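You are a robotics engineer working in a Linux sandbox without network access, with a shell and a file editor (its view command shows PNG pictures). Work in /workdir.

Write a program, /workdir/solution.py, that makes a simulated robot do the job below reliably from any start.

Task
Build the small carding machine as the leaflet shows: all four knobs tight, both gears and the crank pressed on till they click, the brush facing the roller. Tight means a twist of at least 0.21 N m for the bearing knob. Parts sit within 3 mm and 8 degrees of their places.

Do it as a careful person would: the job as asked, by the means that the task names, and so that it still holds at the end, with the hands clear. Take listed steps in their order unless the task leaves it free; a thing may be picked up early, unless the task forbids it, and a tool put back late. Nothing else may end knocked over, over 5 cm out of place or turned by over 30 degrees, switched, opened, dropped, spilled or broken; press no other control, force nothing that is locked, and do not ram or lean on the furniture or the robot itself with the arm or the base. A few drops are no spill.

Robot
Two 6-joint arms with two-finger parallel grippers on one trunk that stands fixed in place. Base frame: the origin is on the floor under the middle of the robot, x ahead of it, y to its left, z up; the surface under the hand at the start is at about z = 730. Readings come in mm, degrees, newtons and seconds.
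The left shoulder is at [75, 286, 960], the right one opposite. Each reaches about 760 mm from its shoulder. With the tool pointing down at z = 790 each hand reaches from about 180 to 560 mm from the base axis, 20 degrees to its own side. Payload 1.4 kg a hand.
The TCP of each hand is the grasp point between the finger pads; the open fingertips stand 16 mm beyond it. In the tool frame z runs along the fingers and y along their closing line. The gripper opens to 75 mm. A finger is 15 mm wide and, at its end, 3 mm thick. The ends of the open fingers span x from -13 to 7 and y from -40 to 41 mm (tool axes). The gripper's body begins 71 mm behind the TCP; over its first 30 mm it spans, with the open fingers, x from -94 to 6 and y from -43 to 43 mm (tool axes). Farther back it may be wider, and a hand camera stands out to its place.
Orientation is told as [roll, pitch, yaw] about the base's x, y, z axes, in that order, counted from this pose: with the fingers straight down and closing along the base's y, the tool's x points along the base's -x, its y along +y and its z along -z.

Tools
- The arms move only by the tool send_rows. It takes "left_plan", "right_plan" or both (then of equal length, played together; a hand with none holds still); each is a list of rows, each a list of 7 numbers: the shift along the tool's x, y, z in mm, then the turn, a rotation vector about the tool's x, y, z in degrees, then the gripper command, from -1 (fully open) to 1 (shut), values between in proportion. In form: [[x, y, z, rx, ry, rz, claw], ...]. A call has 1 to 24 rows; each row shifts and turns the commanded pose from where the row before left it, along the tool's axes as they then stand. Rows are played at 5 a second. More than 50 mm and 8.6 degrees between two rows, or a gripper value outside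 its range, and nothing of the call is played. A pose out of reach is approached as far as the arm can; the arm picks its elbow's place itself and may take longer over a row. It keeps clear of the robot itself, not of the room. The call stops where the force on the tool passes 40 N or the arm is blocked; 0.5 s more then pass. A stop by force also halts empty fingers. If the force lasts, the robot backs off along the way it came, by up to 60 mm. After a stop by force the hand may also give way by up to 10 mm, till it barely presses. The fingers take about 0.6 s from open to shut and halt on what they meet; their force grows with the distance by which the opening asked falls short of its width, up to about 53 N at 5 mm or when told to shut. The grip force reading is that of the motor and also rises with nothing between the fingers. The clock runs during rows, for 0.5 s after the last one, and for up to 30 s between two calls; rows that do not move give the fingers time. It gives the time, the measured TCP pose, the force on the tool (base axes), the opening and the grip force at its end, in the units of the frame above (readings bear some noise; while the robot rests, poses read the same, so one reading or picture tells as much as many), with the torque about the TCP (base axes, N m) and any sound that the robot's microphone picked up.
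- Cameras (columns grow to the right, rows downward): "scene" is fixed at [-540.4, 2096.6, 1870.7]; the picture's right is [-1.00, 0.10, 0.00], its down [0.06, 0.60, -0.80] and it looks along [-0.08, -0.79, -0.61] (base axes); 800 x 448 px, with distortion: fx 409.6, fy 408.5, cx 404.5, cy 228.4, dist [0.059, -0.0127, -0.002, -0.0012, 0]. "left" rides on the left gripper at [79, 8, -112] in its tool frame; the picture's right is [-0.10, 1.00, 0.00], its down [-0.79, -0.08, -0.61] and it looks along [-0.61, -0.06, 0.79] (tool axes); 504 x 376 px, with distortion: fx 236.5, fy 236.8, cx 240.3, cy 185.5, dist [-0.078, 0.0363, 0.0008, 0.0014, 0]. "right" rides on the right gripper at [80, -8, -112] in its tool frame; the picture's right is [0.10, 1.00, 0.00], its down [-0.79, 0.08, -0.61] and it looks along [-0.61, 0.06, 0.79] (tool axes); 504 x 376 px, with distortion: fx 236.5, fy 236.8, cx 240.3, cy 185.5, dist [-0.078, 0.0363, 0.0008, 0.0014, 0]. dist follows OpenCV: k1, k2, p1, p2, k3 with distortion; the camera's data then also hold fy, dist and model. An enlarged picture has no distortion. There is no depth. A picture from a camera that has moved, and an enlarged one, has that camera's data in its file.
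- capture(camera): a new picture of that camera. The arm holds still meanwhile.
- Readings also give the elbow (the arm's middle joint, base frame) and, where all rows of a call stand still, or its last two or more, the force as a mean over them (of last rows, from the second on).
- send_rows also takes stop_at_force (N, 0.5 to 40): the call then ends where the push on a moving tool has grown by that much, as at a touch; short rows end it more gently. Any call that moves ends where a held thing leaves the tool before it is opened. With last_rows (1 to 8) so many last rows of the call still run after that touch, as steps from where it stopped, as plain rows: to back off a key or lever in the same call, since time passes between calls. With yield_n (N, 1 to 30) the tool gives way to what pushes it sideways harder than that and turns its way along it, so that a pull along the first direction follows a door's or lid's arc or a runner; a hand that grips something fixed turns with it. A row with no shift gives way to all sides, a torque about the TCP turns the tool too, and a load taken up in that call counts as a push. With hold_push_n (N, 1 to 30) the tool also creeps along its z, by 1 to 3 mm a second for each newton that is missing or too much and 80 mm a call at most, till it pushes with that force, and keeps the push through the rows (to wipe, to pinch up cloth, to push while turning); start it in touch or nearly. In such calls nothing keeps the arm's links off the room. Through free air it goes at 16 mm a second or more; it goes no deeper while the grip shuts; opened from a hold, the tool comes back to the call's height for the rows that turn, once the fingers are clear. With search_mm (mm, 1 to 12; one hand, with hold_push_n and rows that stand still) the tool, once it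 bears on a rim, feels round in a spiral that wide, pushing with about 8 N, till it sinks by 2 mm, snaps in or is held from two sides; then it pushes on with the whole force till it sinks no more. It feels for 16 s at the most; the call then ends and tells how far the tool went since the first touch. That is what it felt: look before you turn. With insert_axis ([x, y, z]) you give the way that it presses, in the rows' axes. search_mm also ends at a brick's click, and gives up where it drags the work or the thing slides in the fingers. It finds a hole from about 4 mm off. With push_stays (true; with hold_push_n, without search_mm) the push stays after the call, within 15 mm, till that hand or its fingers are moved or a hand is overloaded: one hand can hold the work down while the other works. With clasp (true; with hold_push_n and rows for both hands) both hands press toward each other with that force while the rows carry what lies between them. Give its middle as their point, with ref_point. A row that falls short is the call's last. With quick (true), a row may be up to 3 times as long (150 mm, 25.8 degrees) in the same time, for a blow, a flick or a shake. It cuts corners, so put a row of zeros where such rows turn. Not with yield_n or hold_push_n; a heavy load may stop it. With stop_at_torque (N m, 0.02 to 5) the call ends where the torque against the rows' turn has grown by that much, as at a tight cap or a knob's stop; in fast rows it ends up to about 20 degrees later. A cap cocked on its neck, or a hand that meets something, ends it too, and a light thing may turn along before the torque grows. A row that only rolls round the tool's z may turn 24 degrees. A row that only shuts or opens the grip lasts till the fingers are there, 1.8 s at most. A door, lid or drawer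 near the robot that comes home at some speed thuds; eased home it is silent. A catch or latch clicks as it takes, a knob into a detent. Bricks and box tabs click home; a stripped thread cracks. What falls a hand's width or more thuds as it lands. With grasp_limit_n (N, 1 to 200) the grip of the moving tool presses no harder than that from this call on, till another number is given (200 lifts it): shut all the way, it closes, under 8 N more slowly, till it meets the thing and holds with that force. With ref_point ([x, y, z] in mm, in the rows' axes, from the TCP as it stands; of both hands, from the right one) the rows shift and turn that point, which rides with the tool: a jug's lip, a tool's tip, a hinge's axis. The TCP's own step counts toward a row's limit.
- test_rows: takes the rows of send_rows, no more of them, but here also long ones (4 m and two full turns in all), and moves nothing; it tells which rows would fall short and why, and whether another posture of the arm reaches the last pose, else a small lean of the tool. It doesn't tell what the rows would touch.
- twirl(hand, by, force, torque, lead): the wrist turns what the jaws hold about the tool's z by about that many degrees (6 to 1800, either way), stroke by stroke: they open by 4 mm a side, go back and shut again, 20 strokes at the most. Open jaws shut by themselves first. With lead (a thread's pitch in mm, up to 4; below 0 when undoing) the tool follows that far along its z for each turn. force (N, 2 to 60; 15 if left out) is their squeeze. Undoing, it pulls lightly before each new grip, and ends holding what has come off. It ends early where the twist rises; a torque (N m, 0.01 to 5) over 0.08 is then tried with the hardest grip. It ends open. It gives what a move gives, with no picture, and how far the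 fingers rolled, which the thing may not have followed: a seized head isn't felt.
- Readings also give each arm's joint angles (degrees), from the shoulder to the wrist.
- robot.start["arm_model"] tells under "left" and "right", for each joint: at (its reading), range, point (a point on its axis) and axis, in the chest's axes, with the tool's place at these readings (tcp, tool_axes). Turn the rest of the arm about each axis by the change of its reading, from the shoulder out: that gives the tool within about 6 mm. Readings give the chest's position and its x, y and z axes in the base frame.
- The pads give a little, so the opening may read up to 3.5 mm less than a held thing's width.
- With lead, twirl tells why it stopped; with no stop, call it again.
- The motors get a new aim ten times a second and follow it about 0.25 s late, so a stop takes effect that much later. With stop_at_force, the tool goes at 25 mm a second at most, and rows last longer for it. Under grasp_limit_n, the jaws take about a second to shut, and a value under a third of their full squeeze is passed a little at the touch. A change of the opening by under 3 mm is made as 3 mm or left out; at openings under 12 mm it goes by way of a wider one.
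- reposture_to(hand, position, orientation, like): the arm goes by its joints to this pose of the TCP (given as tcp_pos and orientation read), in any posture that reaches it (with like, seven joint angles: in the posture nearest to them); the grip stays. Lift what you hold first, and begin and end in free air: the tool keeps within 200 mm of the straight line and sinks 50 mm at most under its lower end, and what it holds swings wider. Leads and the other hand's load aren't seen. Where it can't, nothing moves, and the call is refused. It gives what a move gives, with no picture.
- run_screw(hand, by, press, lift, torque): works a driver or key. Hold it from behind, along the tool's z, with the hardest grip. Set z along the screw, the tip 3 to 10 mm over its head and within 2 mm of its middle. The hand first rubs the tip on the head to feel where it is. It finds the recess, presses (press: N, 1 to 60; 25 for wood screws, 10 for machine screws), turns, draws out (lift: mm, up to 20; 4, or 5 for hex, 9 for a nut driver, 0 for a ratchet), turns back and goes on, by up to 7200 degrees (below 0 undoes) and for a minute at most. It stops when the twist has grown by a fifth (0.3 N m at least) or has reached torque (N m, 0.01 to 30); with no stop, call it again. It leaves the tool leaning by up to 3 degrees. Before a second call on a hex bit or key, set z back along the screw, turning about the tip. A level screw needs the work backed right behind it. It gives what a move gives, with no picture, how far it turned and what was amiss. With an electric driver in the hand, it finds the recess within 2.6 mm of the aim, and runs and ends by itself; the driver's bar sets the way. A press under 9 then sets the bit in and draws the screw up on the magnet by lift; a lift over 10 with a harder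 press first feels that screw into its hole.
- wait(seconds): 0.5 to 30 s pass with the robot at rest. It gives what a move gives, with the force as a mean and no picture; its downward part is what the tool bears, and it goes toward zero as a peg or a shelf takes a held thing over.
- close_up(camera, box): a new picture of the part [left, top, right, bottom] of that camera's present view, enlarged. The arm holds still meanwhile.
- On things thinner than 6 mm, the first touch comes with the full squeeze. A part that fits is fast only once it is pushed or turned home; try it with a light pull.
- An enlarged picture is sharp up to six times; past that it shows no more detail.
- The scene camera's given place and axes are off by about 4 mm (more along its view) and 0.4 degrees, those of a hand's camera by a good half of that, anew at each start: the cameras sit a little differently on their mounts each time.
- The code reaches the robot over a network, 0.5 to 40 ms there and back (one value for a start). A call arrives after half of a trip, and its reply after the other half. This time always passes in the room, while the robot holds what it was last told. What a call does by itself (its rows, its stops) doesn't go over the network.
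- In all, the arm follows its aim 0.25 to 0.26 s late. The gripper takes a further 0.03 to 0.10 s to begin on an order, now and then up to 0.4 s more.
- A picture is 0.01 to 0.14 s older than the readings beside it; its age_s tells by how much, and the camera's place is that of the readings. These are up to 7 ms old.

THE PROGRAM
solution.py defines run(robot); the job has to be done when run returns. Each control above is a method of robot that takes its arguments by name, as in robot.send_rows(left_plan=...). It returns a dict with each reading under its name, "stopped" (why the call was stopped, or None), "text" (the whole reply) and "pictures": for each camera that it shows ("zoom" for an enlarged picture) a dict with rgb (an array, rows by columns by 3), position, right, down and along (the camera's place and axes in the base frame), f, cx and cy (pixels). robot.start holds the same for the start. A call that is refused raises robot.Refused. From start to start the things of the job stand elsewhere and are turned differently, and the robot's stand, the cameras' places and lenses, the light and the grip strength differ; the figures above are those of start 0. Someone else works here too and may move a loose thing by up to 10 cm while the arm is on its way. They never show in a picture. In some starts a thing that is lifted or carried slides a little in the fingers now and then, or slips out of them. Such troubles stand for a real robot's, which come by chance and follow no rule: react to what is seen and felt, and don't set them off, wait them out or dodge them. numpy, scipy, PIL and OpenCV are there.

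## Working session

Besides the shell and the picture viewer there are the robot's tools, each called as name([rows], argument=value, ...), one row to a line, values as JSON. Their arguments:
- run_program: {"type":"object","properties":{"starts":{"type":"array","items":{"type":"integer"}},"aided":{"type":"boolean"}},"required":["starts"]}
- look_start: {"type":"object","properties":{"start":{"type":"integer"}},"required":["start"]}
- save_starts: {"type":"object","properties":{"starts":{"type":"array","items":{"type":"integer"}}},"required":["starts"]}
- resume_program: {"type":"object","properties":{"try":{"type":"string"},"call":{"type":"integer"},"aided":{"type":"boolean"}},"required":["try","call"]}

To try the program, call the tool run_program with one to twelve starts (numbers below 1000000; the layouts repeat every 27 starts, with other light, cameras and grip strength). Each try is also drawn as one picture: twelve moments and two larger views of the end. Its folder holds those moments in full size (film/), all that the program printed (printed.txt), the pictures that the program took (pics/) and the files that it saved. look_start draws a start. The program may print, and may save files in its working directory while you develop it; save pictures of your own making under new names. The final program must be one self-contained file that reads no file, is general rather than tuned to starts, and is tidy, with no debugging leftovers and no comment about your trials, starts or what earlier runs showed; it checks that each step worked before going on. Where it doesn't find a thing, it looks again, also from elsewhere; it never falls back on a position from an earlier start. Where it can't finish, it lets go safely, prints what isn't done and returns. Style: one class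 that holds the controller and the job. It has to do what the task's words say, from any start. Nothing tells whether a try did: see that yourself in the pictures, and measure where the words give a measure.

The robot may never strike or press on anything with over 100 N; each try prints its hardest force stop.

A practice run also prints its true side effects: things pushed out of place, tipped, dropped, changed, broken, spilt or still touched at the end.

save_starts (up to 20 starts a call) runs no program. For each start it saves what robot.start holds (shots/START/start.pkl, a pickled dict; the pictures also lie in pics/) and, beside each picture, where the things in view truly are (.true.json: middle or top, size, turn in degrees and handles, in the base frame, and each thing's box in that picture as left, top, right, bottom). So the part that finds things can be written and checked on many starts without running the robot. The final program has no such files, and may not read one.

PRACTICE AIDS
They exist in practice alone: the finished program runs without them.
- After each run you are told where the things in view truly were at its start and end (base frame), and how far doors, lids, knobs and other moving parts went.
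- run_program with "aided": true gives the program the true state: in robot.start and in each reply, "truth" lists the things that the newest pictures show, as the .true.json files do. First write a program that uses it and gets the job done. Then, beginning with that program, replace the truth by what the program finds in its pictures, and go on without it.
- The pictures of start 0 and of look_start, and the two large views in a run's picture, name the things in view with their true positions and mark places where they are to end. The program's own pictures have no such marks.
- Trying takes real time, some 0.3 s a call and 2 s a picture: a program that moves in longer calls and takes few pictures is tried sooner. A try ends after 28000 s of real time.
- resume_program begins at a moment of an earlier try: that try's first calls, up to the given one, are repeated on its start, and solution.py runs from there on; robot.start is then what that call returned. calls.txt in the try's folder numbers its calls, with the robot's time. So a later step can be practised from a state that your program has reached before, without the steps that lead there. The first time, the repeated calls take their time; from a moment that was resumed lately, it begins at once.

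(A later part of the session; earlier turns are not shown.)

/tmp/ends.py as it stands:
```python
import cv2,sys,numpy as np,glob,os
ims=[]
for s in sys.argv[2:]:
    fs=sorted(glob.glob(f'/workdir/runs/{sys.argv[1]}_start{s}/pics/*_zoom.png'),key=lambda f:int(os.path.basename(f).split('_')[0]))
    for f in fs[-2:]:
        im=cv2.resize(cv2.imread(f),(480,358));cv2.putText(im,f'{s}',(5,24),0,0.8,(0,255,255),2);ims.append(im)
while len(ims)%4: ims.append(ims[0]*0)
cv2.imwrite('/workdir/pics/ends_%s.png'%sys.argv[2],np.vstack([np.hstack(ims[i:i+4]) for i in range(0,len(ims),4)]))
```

run_program(starts=[182,183,184,185,186,187,188,189,190,191,192,193])

```text
start 182: the program ran to its end; ended at 2341 s after 1598 calls; force stops 0; side effects: none; picture: runs/072_start182/film.png
truly, at the start (base frame, mm): feed chute middle [485.0, 125.0, 749.0], turned -90.0 degrees; bearing block middle [545.0, 378.0, 747.0], turned 0.0 degrees; bearing cap middle [545.0, -338.0, 746.0], turned 0.0 degrees; brass washer middle [410.0, -70.0, 749.0], turned -90.0 degrees; brass washer middle [410.0, -120.0, 749.0], turned -90.0 degrees; bearing block middle [614.0, 458.0, 747.0], turned 13.0 degrees; bearing cap middle [622.0, -439.0, 739.0], turned 180.0 degrees; brass washer middle [410.0, -170.0, 749.0], turned -90.0 degrees; brass washer middle [410.0, -220.0, 749.0], turned -90.0 degrees; large carding roller middle [617.0, 277.0, 798.0], turned -90.0 degrees; small carding roller middle [624.0, -243.0, 768.0], turned -90.0 degrees; packer brush middle [526.0, -132.0, 766.0], turned -84.0 degrees; batt pick middle [485.0, 25.0, 793.0], turned -90.0 degrees; bearing knob middle [366.0, 167.0, 746.0], turned 103.0 degrees; bearing knob middle [547.0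, 80.0, 755.0], turned 72.0 degrees; bearing knob middle [412.0, 249.0, 755.0], turned 38.0 degrees
truly, at the end (base frame, mm): feed chute middle [598.0, 138.0, 797.0], turned -86.0 degrees; bearing block middle [567.0, 13.0, 813.0], turned -86.0 degrees; bearing cap middle [647.0, 19.0, 828.0], turned 94.0 degrees; brass washer middle [639.0, 126.0, 837.0], turned -124.0 degrees; brass washer middle [560.0, 122.0, 837.0], turned -127.0 degrees; bearing block middle [647.0, 19.0, 813.0], turned -86.0 degrees; bearing cap middle [567.0, 14.0, 828.0], turned -86.0 degrees; brass washer middle [655.0, -89.0, 837.0], turned -136.0 degrees; brass washer middle [575.0, -95.0, 837.0], turned 15.0 degrees; large carding roller middle [598.0, -25.0, 821.0], turned -86.0 degrees; small carding roller middle [599.0, 57.0, 821.0], turned 94.0 degrees; packer brush middle [616.0, -102.0, 813.0], turned -86.0 degrees; batt pick middle [637.0, 191.0, 815.0], turned -71.0 degrees; bearing knob middle [575.0, -95.0, 855.0], turned 51.0 degrees; bearing knob middle [655.0, -89.0, 855.0], turned -12.0 degrees; bearing knob middle [560.0, 121.0, 855.0], turned 43.0 degrees
The carding machine is built.

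start 183: the program ran to its end; ended at 2018 s after 1345 calls; force stops 0; side effects: none; picture: runs/072_start183/film.png
truly, at the start (base frame, mm): feed chute middle [401.0, 259.0, 749.0], turned -1.0 degrees; bearing block middle [445.0, 478.0, 747.0], turned 0.0 degrees; bearing cap middle [445.0, -238.0, 746.0], turned 0.0 degrees; brass washer middle [310.0, 30.0, 749.0], turned -90.0 degrees; brass washer middle [310.0, -20.0, 749.0], turned -90.0 degrees; bearing block middle [477.0, 519.0, 747.0], turned -178.0 degrees; bearing cap middle [445.0, -286.0, 746.0], turned 0.0 degrees; brass washer middle [310.0, -70.0, 749.0], turned -90.0 degrees; brass washer middle [310.0, -120.0, 749.0], turned -90.0 degrees; large carding roller middle [517.0, 378.0, 798.0], turned -90.0 degrees; small carding roller middle [524.0, -142.0, 768.0], turned -90.0 degrees; packer brush middle [378.0, 23.0, 777.0], turned -18.0 degrees; batt pick middle [385.0, 125.0, 793.0], turned -90.0 degrees; bearing knob middle [293.0, 387.0, 755.0], turned -11.0 degrees; bearing knob middle [434.0, -70.0, 755.0], turned -58.0 degrees; bearing knob middle [263.0, -43.0, 746.0], turned 178.0 degrees
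truly, at the end (base frame, mm): feed chute middle [509.0, 229.0, 797.0], turned -84.0 degrees; bearing block middle [561.0, 111.0, 813.0], turned -84.0 degrees; bearing cap middle [481.0, 103.0, 828.0], turned 96.0 degrees; brass washer middle [470.0, 211.0, 837.0], turned 108.0 degrees; brass washer middle [492.0, -4.0, 837.0], turned -84.0 degrees; bearing block middle [481.0, 103.0, 813.0], turned 96.0 degrees; bearing cap middle [561.0, 111.0, 828.0], turned 96.0 degrees; brass washer middle [550.0, 220.0, 837.0], turned -83.0 degrees; brass washer middle [572.0, 5.0, 837.0], turned -94.0 degrees; large carding roller middle [513.0, 66.0, 821.0], turned -84.0 degrees; small carding roller middle [512.0, 147.0, 821.0], turned 96.0 degrees; packer brush middle [534.0, -10.0, 813.0], turned -84.0 degrees; batt pick middle [546.0, 283.0, 815.0], turned -96.0 degrees; bearing knob middle [470.0, 211.0, 855.0], turned -94.0 degrees; bearing knob middle [572.0, 4.0, 855.0], turned -84.0 degrees; bearing knob middle [550.0, 219.0, 855.0], turned -132.0 degrees
The carding machine is built.

start 184: the program ran to its end; ended at 1997 s after 1365 calls; force stops 0; side effects: none; picture: runs/072_start184/film.png
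truly, at the start (base frame, mm): feed chute middle [314.0, 145.0, 749.0], turned -2.0 degrees; bearing block middle [395.0, 378.0, 747.0], turned 0.0 degrees; bearing cap middle [395.0, -338.0, 746.0], turned 0.0 degrees; brass washer middle [260.0, -70.0, 749.0], turned -90.0 degrees; brass washer middle [260.0, -120.0, 749.0], turned -90.0 degrees; bearing block middle [374.0, 474.0, 744.0], turned 171.0 degrees; bearing cap middle [395.0, -386.0, 746.0], turned 0.0 degrees; brass washer middle [260.0, -170.0, 749.0], turned -90.0 degrees; brass washer middle [260.0, -220.0, 749.0], turned -90.0 degrees; large carding roller middle [467.0, 278.0, 798.0], turned -90.0 degrees; small carding roller middle [474.0, -242.0, 768.0], turned -90.0 degrees; packer brush middle [335.0, -93.0, 777.0], turned -90.0 degrees; batt pick middle [335.0, 25.0, 793.0], turned -90.0 degrees; bearing knob middle [264.0, 246.0, 755.0], turned -121.0 degrees; bearing knob middle [353.0, -23.0, 755.0], turned 92.0 degrees; bearing knob middle [210.0, -129.0, 746.0], turned 163.0 degrees
truly, at the end (base frame, mm): feed chute middle [487.0, 128.0, 797.0], turned 90.0 degrees; bearing block middle [446.0, 5.0, 813.0], turned -90.0 degrees; bearing cap middle [446.0, 5.0, 828.0], turned 90.0 degrees; brass washer middle [527.0, 113.0, 837.0], turned -93.0 degrees; brass washer middle [446.0, 112.0, 837.0], turned -105.0 degrees; bearing block middle [526.0, 4.0, 813.0], turned 90.0 degrees; bearing cap middle [526.0, 4.0, 828.0], turned 90.0 degrees; brass washer middle [525.0, -103.0, 837.0], turned -111.0 degrees; brass washer middle [446.0, -102.0, 837.0], turned -79.0 degrees; large carding roller middle [474.0, -36.0, 821.0], turned -91.0 degrees; small carding roller middle [481.0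, 45.0, 821.0], turned -91.0 degrees; packer brush middle [486.0, -113.0, 813.0], turned -90.0 degrees; batt pick middle [528.0, 176.0, 815.0], turned -60.0 degrees; bearing knob middle [526.0, 113.0, 855.0], turned -89.0 degrees; bearing knob middle [526.0, -103.0, 855.0], turned -3.0 degrees; bearing knob middle [446.0, -103.0, 855.0], turned -54.0 degrees
near cap: stopped in row 5 (right hand): the held thing left the tool
brush: the brush is not where it was
The carding machine is built.

start 185: the program ran to its end; ended at 1877 s after 1252 calls; force stops 0; side effects: none; picture: runs/072_start185/film.png
truly, at the start (base frame, mm): feed chute middle [335.0, 75.0, 749.0], turned -90.0 degrees; bearing block middle [395.0, 328.0, 747.0], turned 0.0 degrees; bearing cap middle [395.0, -388.0, 746.0], turned 0.0 degrees; brass washer middle [260.0, -120.0, 749.0], turned -90.0 degrees; brass washer middle [260.0, -170.0, 749.0], turned -90.0 degrees; bearing block middle [434.0, 420.0, 746.0], turned -159.0 degrees; bearing cap middle [335.0, -447.0, 746.0], turned 170.0 degrees; brass washer middle [260.0, -220.0, 749.0], turned -90.0 degrees; brass washer middle [260.0, -270.0, 749.0], turned -90.0 degrees; large carding roller middle [467.0, 227.0, 798.0], turned -90.0 degrees; small carding roller middle [474.0, -293.0, 768.0], turned -90.0 degrees; packer brush middle [358.0, -194.0, 767.0], turned -20.0 degrees; batt pick middle [335.0, -25.0, 793.0], turned -90.0 degrees; bearing knob middle [209.0, 202.0, 746.0], turned -54.0 degrees; bearing knob middle [270.0, 220.0, 755.0], turned -74.0 degrees; bearing knob middle [383.0, -229.0, 755.0], turned 157.0 degrees
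truly, at the end (base frame, mm): feed chute middle [486.0, 77.0, 797.0], turned -90.0 degrees; bearing block middle [445.0, -46.0, 813.0], turned -90.0 degrees; bearing cap middle [526.0, -46.0, 828.0], turned 90.0 degrees; brass washer middle [446.0, 63.0, 837.0], turned -91.0 degrees; brass washer middle [526.0, 63.0, 837.0], turned -90.0 degrees; bearing block middle [525.0, -46.0, 813.0], turned 90.0 degrees; bearing cap middle [446.0, -45.0, 828.0], turned -90.0 degrees; brass washer middle [525.0, -153.0, 837.0], turned 121.0 degrees; brass washer middle [446.0, -153.0, 837.0], turned 111.0 degrees; large carding roller middle [473.0, -86.0, 821.0], turned -90.0 degrees; small carding roller middle [479.0, -5.0, 821.0], turned -90.0 degrees; packer brush middle [485.0, -163.0, 813.0], turned -90.0 degrees; batt pick middle [528.0, 126.0, 815.0], turned -61.0 degrees; bearing knob middle [445.0, 63.0, 855.0], turned -63.0 degrees; bearing knob middle [525.0, -153.0, 855.0], turned -164.0 degrees; bearing knob middle [445.0, -153.0, 855.0], turned 79.0 degrees
The carding machine is built.

start 186: the program ran to its end; ended at 2246 s after 1521 calls; force stops 0; side effects: none; picture: runs/072_start186/film.png
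truly, at the start (base frame, mm): feed chute middle [435.0, 125.0, 749.0], turned -90.0 degrees; bearing block middle [495.0, 378.0, 747.0], turned 0.0 degrees; bearing cap middle [566.0, -313.0, 746.0], turned -174.0 degrees; brass washer middle [360.0, -70.0, 749.0], turned -90.0 degrees; brass washer middle [360.0, -120.0, 749.0], turned -90.0 degrees; bearing block middle [495.0, 426.0, 747.0], turned 0.0 degrees; bearing cap middle [495.0, -386.0, 746.0], turned 0.0 degrees; brass washer middle [360.0, -170.0, 749.0], turned -90.0 degrees; brass washer middle [360.0, -220.0, 749.0], turned -90.0 degrees; large carding roller middle [567.0, 277.0, 798.0], turned -90.0 degrees; small carding roller middle [574.0, -243.0, 768.0], turned -90.0 degrees; packer brush middle [485.0, -55.0, 756.0], turned -121.0 degrees; batt pick middle [435.0, 25.0, 793.0], turned -90.0 degrees; bearing knob middle [349.0, 137.0, 755.0], turned -2.0 degrees; bearing knob middle [490.0, -13.0, 755.0], turned 40.0 degrees; bearing knob middle [337.0, 230.0, 755.0], turned -22.0 degrees
truly, at the end (base frame, mm): feed chute middle [553.0, 133.0, 797.0], turned -89.0 degrees; bearing block middle [515.0, 10.0, 813.0], turned -89.0 degrees; bearing cap middle [515.0, 10.0, 828.0], turned -89.0 degrees; brass washer middle [513.0, 118.0, 837.0], turned -133.0 degrees; brass washer middle [594.0, 119.0, 837.0], turned -145.0 degrees; bearing block middle [595.0, 12.0, 813.0], turned -89.0 degrees; bearing cap middle [595.0, 12.0, 828.0], turned 91.0 degrees; brass washer middle [597.0, -96.0, 837.0], turned -109.0 degrees; brass washer middle [517.0, -98.0, 837.0], turned -88.0 degrees; large carding roller middle [543.0, -30.0, 821.0], turned -89.0 degrees; small carding roller middle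 [548.0, 51.0, 821.0], turned 91.0 degrees; packer brush middle [558.0, -107.0, 813.0], turned -89.0 degrees; batt pick middle [594.0, 184.0, 815.0], turned -74.0 degrees; bearing knob middle [598.0, -96.0, 855.0], turned -69.0 degrees; bearing knob middle [593.0, 120.0, 855.0], turned 74.0 degrees; bearing knob middle [513.0, 118.0, 855.0], turned -5.0 degrees
brush: there is no clear way for the right arm
The carding machine is built.

start 187: the program ran to its end; ended at 1939 s after 1303 calls; force stops 0; side effects: none; picture: runs/072_start187/film.png
truly, at the start (base frame, mm): feed chute middle [252.0, 55.0, 749.0], turned 13.0 degrees; bearing block middle [395.0, 428.0, 747.0], turned 0.0 degrees; bearing cap middle [395.0, -288.0, 746.0], turned 0.0 degrees; brass washer middle [260.0, -20.0, 749.0], turned -90.0 degrees; brass washer middle [260.0, -70.0, 749.0], turned -90.0 degrees; bearing block middle [315.0, 505.0, 747.0], turned 177.0 degrees; bearing cap middle [395.0, -336.0, 746.0], turned 0.0 degrees; brass washer middle [260.0, -120.0, 749.0], turned -90.0 degrees; brass washer middle [260.0, -170.0, 749.0], turned -90.0 degrees; large carding roller middle [467.0, 328.0, 798.0], turned -90.0 degrees; small carding roller middle [474.0, -192.0, 768.0], turned -90.0 degrees; packer brush middle [335.0, -43.0, 777.0], turned -90.0 degrees; batt pick middle [335.0, 75.0, 793.0], turned -90.0 degrees; bearing knob middle [386.0, 126.0, 755.0], turned -133.0 degrees; bearing knob middle [212.0, 338.0, 746.0], turned 88.0 degrees; bearing knob middle [398.0, -103.0, 755.0], turned 107.0 degrees
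truly, at the end (base frame, mm): feed chute middle [485.0, 178.0, 797.0], turned -90.0 degrees; bearing block middle [445.0, 55.0, 813.0], turned -90.0 degrees; bearing cap middle [445.0, 55.0, 828.0], turned -90.0 degrees; brass washer middle [526.0, 163.0, 837.0], turned -91.0 degrees; brass washer middle [445.0, 163.0, 837.0], turned 102.0 degrees; bearing block middle [526.0, 55.0, 813.0], turned -90.0 degrees; bearing cap middle [526.0, 55.0, 828.0], turned 90.0 degrees; brass washer middle [525.0, -52.0, 837.0], turned -110.0 degrees; brass washer middle [445.0, -53.0, 837.0], turned -72.0 degrees; large carding roller middle [473.0, 14.0, 821.0], turned -90.0 degrees; small carding roller middle [480.0, 95.0, 821.0], turned -90.0 degrees; packer brush middle [486.0, -63.0, 813.0], turned -92.0 degrees; batt pick middle [527.0, 228.0, 815.0], turned -90.0 degrees; bearing knob middle [525.0, 163.0, 855.0], turned -159.0 degrees; bearing knob middle [445.0, 163.0, 855.0], turned 93.0 degrees; bearing knob middle [525.0, -53.0, 855.0], turned 112.0 degrees
far cap: the cap is not where it was
The carding machine is built.

start 188: the program ran to its end; ended at 2007 s after 1345 calls; force stops 0; side effects: none; picture: runs/072_start188/film.png
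truly, at the start (base frame, mm): feed chute middle [355.0, 208.0, 749.0], turned -10.0 degrees; bearing block middle [478.0, 479.0, 747.0], turned 1.0 degrees; bearing cap middle [315.0, -324.0, 746.0], turned 86.0 degrees; brass washer middle [260.0, 30.0, 749.0], turned -90.0 degrees; brass washer middle [260.0, -20.0, 749.0], turned -90.0 degrees; bearing block middle [393.0, 578.0, 738.0], turned -3.0 degrees; bearing cap middle [479.0, -323.0, 745.0], turned -168.0 degrees; brass washer middle [260.0, -70.0, 749.0], turned -90.0 degrees; brass washer middle [260.0, -120.0, 749.0], turned -90.0 degrees; large carding roller middle [467.0, 378.0, 798.0], turned -90.0 degrees; small carding roller middle [474.0, -142.0, 768.0], turned -90.0 degrees; packer brush middle [388.0, 85.0, 766.0], turned 20.0 degrees; batt pick middle [335.0, 125.0, 793.0], turned -90.0 degrees; bearing knob middle [227.0, 102.0, 755.0], turned 97.0 degrees; bearing knob middle [399.0, 28.0, 755.0], turned -43.0 degrees; bearing knob middle [216.0, 173.0, 746.0], turned 31.0 degrees
truly, at the end (base frame, mm): feed chute middle [486.0, 228.0, 797.0], turned 90.0 degrees; bearing block middle [526.0, 105.0, 813.0], turned -90.0 degrees; bearing cap middle [526.0, 105.0, 828.0], turned 90.0 degrees; brass washer middle [525.0, 213.0, 837.0], turned -14.0 degrees; brass washer middle [446.0, 213.0, 837.0], turned 99.0 degrees; bearing block middle [445.0, 105.0, 813.0], turned -90.0 degrees; bearing cap middle [445.0, 105.0, 828.0], turned -90.0 degrees; brass washer middle [445.0, -3.0, 837.0], turned -90.0 degrees; brass washer middle [525.0, -2.0, 837.0], turned -92.0 degrees; large carding roller middle [473.0, 64.0, 821.0], turned -90.0 degrees; small carding roller middle [480.0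, 145.0, 821.0], turned -90.0 degrees; packer brush middle [486.0, -13.0, 813.0], turned -90.0 degrees; batt pick middle [527.0, 278.0, 815.0], turned -60.0 degrees; bearing knob middle [526.0, 213.0, 855.0], turned 142.0 degrees; bearing knob middle [446.0, -3.0, 855.0], turned -70.0 degrees; bearing knob middle [526.0, -3.0, 855.0], turned -79.0 degrees
The carding machine is built.

start 189: the program ran to its end; ended at 2518 s after 1686 calls; force stops 0; side effects: none; picture: runs/072_start189/film.png
truly, at the start (base frame, mm): feed chute middle [385.0, 249.0, 749.0], turned -92.0 degrees; bearing block middle [606.0, 329.0, 747.0], turned -7.0 degrees; bearing cap middle [502.0, -372.0, 746.0], turned 3.0 degrees; brass washer middle [410.0, -120.0, 749.0], turned -90.0 degrees; brass washer middle [410.0, -170.0, 749.0], turned -90.0 degrees; bearing block middle [620.0, 430.0, 739.0], turned 0.0 degrees; bearing cap middle [505.0, -477.0, 744.0], turned 173.0 degrees; brass washer middle [410.0, -220.0, 749.0], turned -90.0 degrees; brass washer middle [410.0, -270.0, 749.0], turned -90.0 degrees; large carding roller middle [617.0, 228.0, 798.0], turned -90.0 degrees; small carding roller middle [624.0, -292.0, 768.0], turned -90.0 degrees; packer brush middle [459.0, 21.0, 766.0], turned 46.0 degrees; batt pick middle [485.0, -25.0, 793.0], turned -90.0 degrees; bearing knob middle [512.0, 207.0, 755.0], turned -162.0 degrees; bearing knob middle [360.0, 92.0, 746.0], turned 125.0 degrees; bearing knob middle [364.0, -141.0, 746.0], turned 175.0 degrees
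truly, at the end (base frame, mm): feed chute middle [602.0, 93.0, 797.0], turned -86.0 degrees; bearing block middle [649.0, -26.0, 813.0], turned -87.0 degrees; bearing cap middle [569.0, -30.0, 828.0], turned 94.0 degrees; brass washer middle [643.0, 81.0, 837.0], turned -109.0 degrees; bearing block middle [569.0, -30.0, 813.0], turned -86.0 degrees; bearing cap middle [649.0, -26.0, 828.0], turned -86.0 degrees; brass washer middle [657.0, -134.0, 837.0], turned -135.0 degrees; brass washer middle [576.0, -138.0, 837.0], turned -66.0 degrees; large carding roller middle [599.0, -69.0, 821.0], turned -87.0 degrees; small carding roller middle [600.0, 12.0, 821.0], turned 93.0 degrees; packer brush middle [617.0, -147.0, 813.0], turned -87.0 degrees; batt pick middle [641.0, 145.0, 815.0], turned -57.0 degrees; bearing knob middle [576.0, -139.0, 855.0], turned 79.0 degrees; bearing knob middle [656.0, -134.0, 855.0], turned 88.0 degrees; bearing knob middle [643.0, 82.0, 855.0], turned -178.0 degrees; bearing knob middle [563.0, 77.0, 855.0], turned -149.0 degrees
The carding machine is built.

start 190: the program ran to its end; ended at 1893 s after 1253 calls; force stops 0; side effects: none; picture: runs/072_start190/film.png
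truly, at the start (base frame, mm): feed chute middle [361.0, 179.0, 749.0], turned 0.0 degrees; bearing block middle [395.0, 478.0, 747.0], turned 0.0 degrees; bearing cap middle [395.0, -238.0, 746.0], turned 0.0 degrees; brass washer middle [260.0, 30.0, 749.0], turned -90.0 degrees; brass washer middle [260.0, -20.0, 749.0], turned -90.0 degrees; bearing block middle [384.0, 559.0, 747.0], turned -2.0 degrees; bearing cap middle [395.0, -286.0, 746.0], turned 0.0 degrees; brass washer middle [260.0, -70.0, 749.0], turned -90.0 degrees; brass washer middle [260.0, -120.0, 749.0], turned -90.0 degrees; large carding roller middle [467.0, 378.0, 798.0], turned -90.0 degrees; small carding roller middle [474.0, -142.0, 768.0], turned -90.0 degrees; packer brush middle [332.0, 46.0, 756.0], turned 37.0 degrees; batt pick middle [335.0, 125.0, 793.0], turned -90.0 degrees; bearing knob middle [251.0, 392.0, 755.0], turned 120.0 degrees; bearing knob middle [252.0, 323.0, 755.0], turned 139.0 degrees; bearing knob middle [395.0, 245.0, 755.0], turned -97.0 degrees
truly, at the end (base frame, mm): feed chute middle [486.0, 228.0, 797.0], turned 90.0 degrees; bearing block middle [526.0, 105.0, 813.0], turned -90.0 degrees; bearing cap middle [445.0, 105.0, 828.0], turned 90.0 degrees; brass washer middle [525.0, 214.0, 837.0], turned 92.0 degrees; brass washer middle [446.0, 212.0, 837.0], turned 90.0 degrees; bearing block middle [445.0, 105.0, 813.0], turned -90.0 degrees; bearing cap middle [525.0, 105.0, 828.0], turned 90.0 degrees; brass washer middle [445.0, -4.0, 837.0], turned -91.0 degrees; brass washer middle [525.0, -3.0, 837.0], turned -90.0 degrees; large carding roller middle [473.0, 64.0, 821.0], turned -90.0 degrees; small carding roller middle [479.0, 145.0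, 821.0], turned -90.0 degrees; packer brush middle [486.0, -13.0, 813.0], turned -90.0 degrees; batt pick middle [527.0, 277.0, 815.0], turned -60.0 degrees; bearing knob middle [526.0, 213.0, 855.0], turned -113.0 degrees; bearing knob middle [446.0, 213.0, 855.0], turned -92.0 degrees; bearing knob middle [526.0, -3.0, 855.0], turned -125.0 degrees
brush: the left hand is held back
The carding machine is built.

start 191: the program ran to its end; ended at 2420 s after 1669 calls; force stops 0; side effects: none; picture: runs/072_start191/film.png
truly, at the start (base frame, mm): feed chute middle [499.0, 89.0, 749.0], turned 73.0 degrees; bearing block middle [545.0, 328.0, 747.0], turned 0.0 degrees; bearing cap middle [633.0, -417.0, 746.0], turned 1.0 degrees; brass washer middle [410.0, -120.0, 749.0], turned -90.0 degrees; brass washer middle [410.0, -170.0, 749.0], turned -90.0 degrees; bearing block middle [458.0, 424.0, 739.0], turned -3.0 degrees; bearing cap middle [476.0, -496.0, 739.0], turned -4.0 degrees; brass washer middle [410.0, -220.0, 749.0], turned -90.0 degrees; brass washer middle [410.0, -270.0, 749.0], turned -90.0 degrees; large carding roller middle [617.0, 227.0, 798.0], turned -90.0 degrees; small carding roller middle [624.0, -293.0, 768.0], turned -90.0 degrees; packer brush middle [441.0, -130.0, 768.0], turned -137.0 degrees; batt pick middle [485.0, -25.0, 793.0], turned -90.0 degrees; bearing knob middle [419.0, 225.0, 755.0], turned 32.0 degrees; bearing knob middle [367.0, 150.0, 746.0], turned -74.0 degrees; bearing knob middle [386.0, 38.0, 755.0], turned 87.0 degrees
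truly, at the end (base frame, mm): feed chute middle [599.0, 90.0, 797.0], turned 94.0 degrees; bearing block middle [647.0, -29.0, 813.0], turned -86.0 degrees; bearing cap middle [567.0, -34.0, 828.0], turned 94.0 degrees; brass washer middle [576.0, -143.0, 837.0], turned 19.0 degrees; brass washer middle [655.0, -137.0, 837.0], turned -115.0 degrees; bearing block middle [567.0, -34.0, 813.0], turned -86.0 degrees; bearing cap middle [647.0, -29.0, 828.0], turned 94.0 degrees; brass washer middle [639.0, 78.0, 837.0], turned -124.0 degrees; large carding roller middle [597.0, -73.0, 821.0], turned -86.0 degrees; small carding roller middle [598.0, 9.0, 821.0], turned 94.0 degrees; packer brush middle [616.0, -150.0, 813.0], turned -87.0 degrees; batt pick middle [638.0, 142.0, 815.0], turned -56.0 degrees; bearing knob middle [575.0, -143.0, 855.0], turned -35.0 degrees; bearing knob middle [560.0, 73.0, 855.0], turned -163.0 degrees; bearing knob middle [655.0, -137.0, 855.0], turned 59.0 degrees; bearing knob middle [640.0, 78.0, 855.0], turned -33.0 degrees
The carding machine is built.

start 192: the program ran to its end; ended at 2185 s after 1558 calls; force stops 0; side effects: none; picture: runs/072_start192/film.png
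truly, at the start (base frame, mm): feed chute middle [335.0, 125.0, 749.0], turned -90.0 degrees; bearing block middle [516.0, 392.0, 747.0], turned 7.0 degrees; bearing cap middle [395.0, -338.0, 746.0], turned 0.0 degrees; brass washer middle [260.0, -70.0, 749.0], turned -90.0 degrees; brass washer middle [260.0, -120.0, 749.0], turned -90.0 degrees; bearing block middle [371.0, 486.0, 738.0], turned 0.0 degrees; bearing cap middle [405.0, -428.0, 744.0], turned -170.0 degrees; brass washer middle [260.0, -170.0, 749.0], turned -90.0 degrees; brass washer middle [260.0, -220.0, 749.0], turned -90.0 degrees; large carding roller middle [467.0, 278.0, 798.0], turned -90.0 degrees; small carding roller middle [474.0, -242.0, 768.0], turned -90.0 degrees; packer brush middle [362.0, -33.0, 758.0], turned 78.0 degrees; batt pick middle [335.0, 25.0, 793.0], turned -90.0 degrees; bearing knob middle [260.0, 276.0, 755.0], turned -180.0 degrees; bearing knob middle [396.0, 53.0, 755.0], turned 8.0 degrees; bearing knob middle [227.0, 107.0, 755.0], turned -114.0 degrees
truly, at the end (base frame, mm): feed chute middle [486.0, 128.0, 797.0], turned -90.0 degrees; bearing block middle [526.0, 5.0, 813.0], turned -90.0 degrees; bearing cap middle [446.0, 5.0, 828.0], turned 90.0 degrees; brass washer middle [526.0, 114.0, 837.0], turned -91.0 degrees; brass washer middle [446.0, 113.0, 837.0], turned 149.0 degrees; bearing block middle [446.0, 5.0, 813.0], turned -90.0 degrees; bearing cap middle [526.0, 5.0, 828.0], turned -90.0 degrees; brass washer middle [526.0, -102.0, 837.0], turned -110.0 degrees; brass washer middle [446.0, -103.0, 837.0], turned -50.0 degrees; large carding roller middle [474.0, -36.0, 821.0], turned -90.0 degrees; small carding roller middle [480.0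, 46.0, 821.0], turned -90.0 degrees; packer brush middle [486.0, -113.0, 813.0], turned -89.0 degrees; batt pick middle [528.0, 178.0, 815.0], turned -60.0 degrees; bearing knob middle [526.0, 113.0, 855.0], turned -135.0 degrees; bearing knob middle [526.0, -103.0, 855.0], turned -27.0 degrees; bearing knob middle [446.0, -103.0, 855.0], turned 1.0 degrees
near block: stopped in row 7 (left hand): the held thing left the tool
near block: the block does not go in
near block: the block does not go in
The carding machine is built.

start 193: the program ran to its end; ended at 1859 s after 1248 calls; force stops 0; side effects: none; picture: runs/072_start193/film.png
truly, at the start (base frame, mm): feed chute middle [355.0, 60.0, 749.0], turned 16.0 degrees; bearing block middle [310.0, 319.0, 747.0], turned -2.0 degrees; bearing cap middle [395.0, -388.0, 746.0], turned 0.0 degrees; brass washer middle [260.0, -120.0, 749.0], turned -90.0 degrees; brass washer middle [260.0, -170.0, 749.0], turned -90.0 degrees; bearing block middle [330.0, 387.0, 747.0], turned -178.0 degrees; bearing cap middle [426.0, -481.0, 745.0], turned 22.0 degrees; brass washer middle [260.0, -220.0, 749.0], turned -90.0 degrees; brass washer middle [260.0, -270.0, 749.0], turned -90.0 degrees; large carding roller middle [467.0, 227.0, 798.0], turned -90.0 degrees; small carding roller middle [474.0, -293.0, 768.0], turned -90.0 degrees; packer brush middle [387.0, -256.0, 766.0], turned -118.0 degrees; batt pick middle [335.0, -25.0, 793.0], turned -90.0 degrees; bearing knob middle [215.0, 193.0, 746.0], turned -34.0 degrees; bearing knob middle [399.0, -14.0, 755.0], turned -101.0 degrees; bearing knob middle [250.0, 2.0, 755.0], turned 28.0 degrees
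truly, at the end (base frame, mm): feed chute middle [485.0, 77.0, 797.0], turned 90.0 degrees; bearing block middle [526.0, -46.0, 813.0], turned 90.0 degrees; bearing cap middle [446.0, -45.0, 828.0], turned 90.0 degrees; brass washer middle [527.0, 63.0, 837.0], turned -91.0 degrees; brass washer middle [446.0, 62.0, 837.0], turned -91.0 degrees; bearing block middle [445.0, -46.0, 813.0], turned 90.0 degrees; bearing cap middle [526.0, -46.0, 828.0], turned 90.0 degrees; brass washer middle [446.0, -153.0, 837.0], turned 151.0 degrees; brass washer middle [526.0, -153.0, 837.0], turned -90.0 degrees; large carding roller middle [473.0, -86.0, 821.0], turned -90.0 degrees; small carding roller middle [480.0, -5.0, 821.0], turned -90.0 degrees; packer brush middle [486.0, -164.0, 813.0], turned -90.0 degrees; batt pick middle [528.0, 126.0, 815.0], turned -60.0 degrees; bearing knob middle [446.0, -153.0, 855.0], turned -178.0 degrees; bearing knob middle [446.0, 63.0, 855.0], turned -156.0 degrees; bearing knob middle [526.0, 63.0, 855.0], turned 75.0 degrees
feed chute: the chute is not where it was
The carding machine is built.
```

```bash
cd /workdir; cp solution.py dev/final_C.py; python3 /tmp/ends.py 072 182 183 184 185 186 187; python3 /tmp/ends.py 072 188 189 190 191 192 193
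```

```text
(no output)
```

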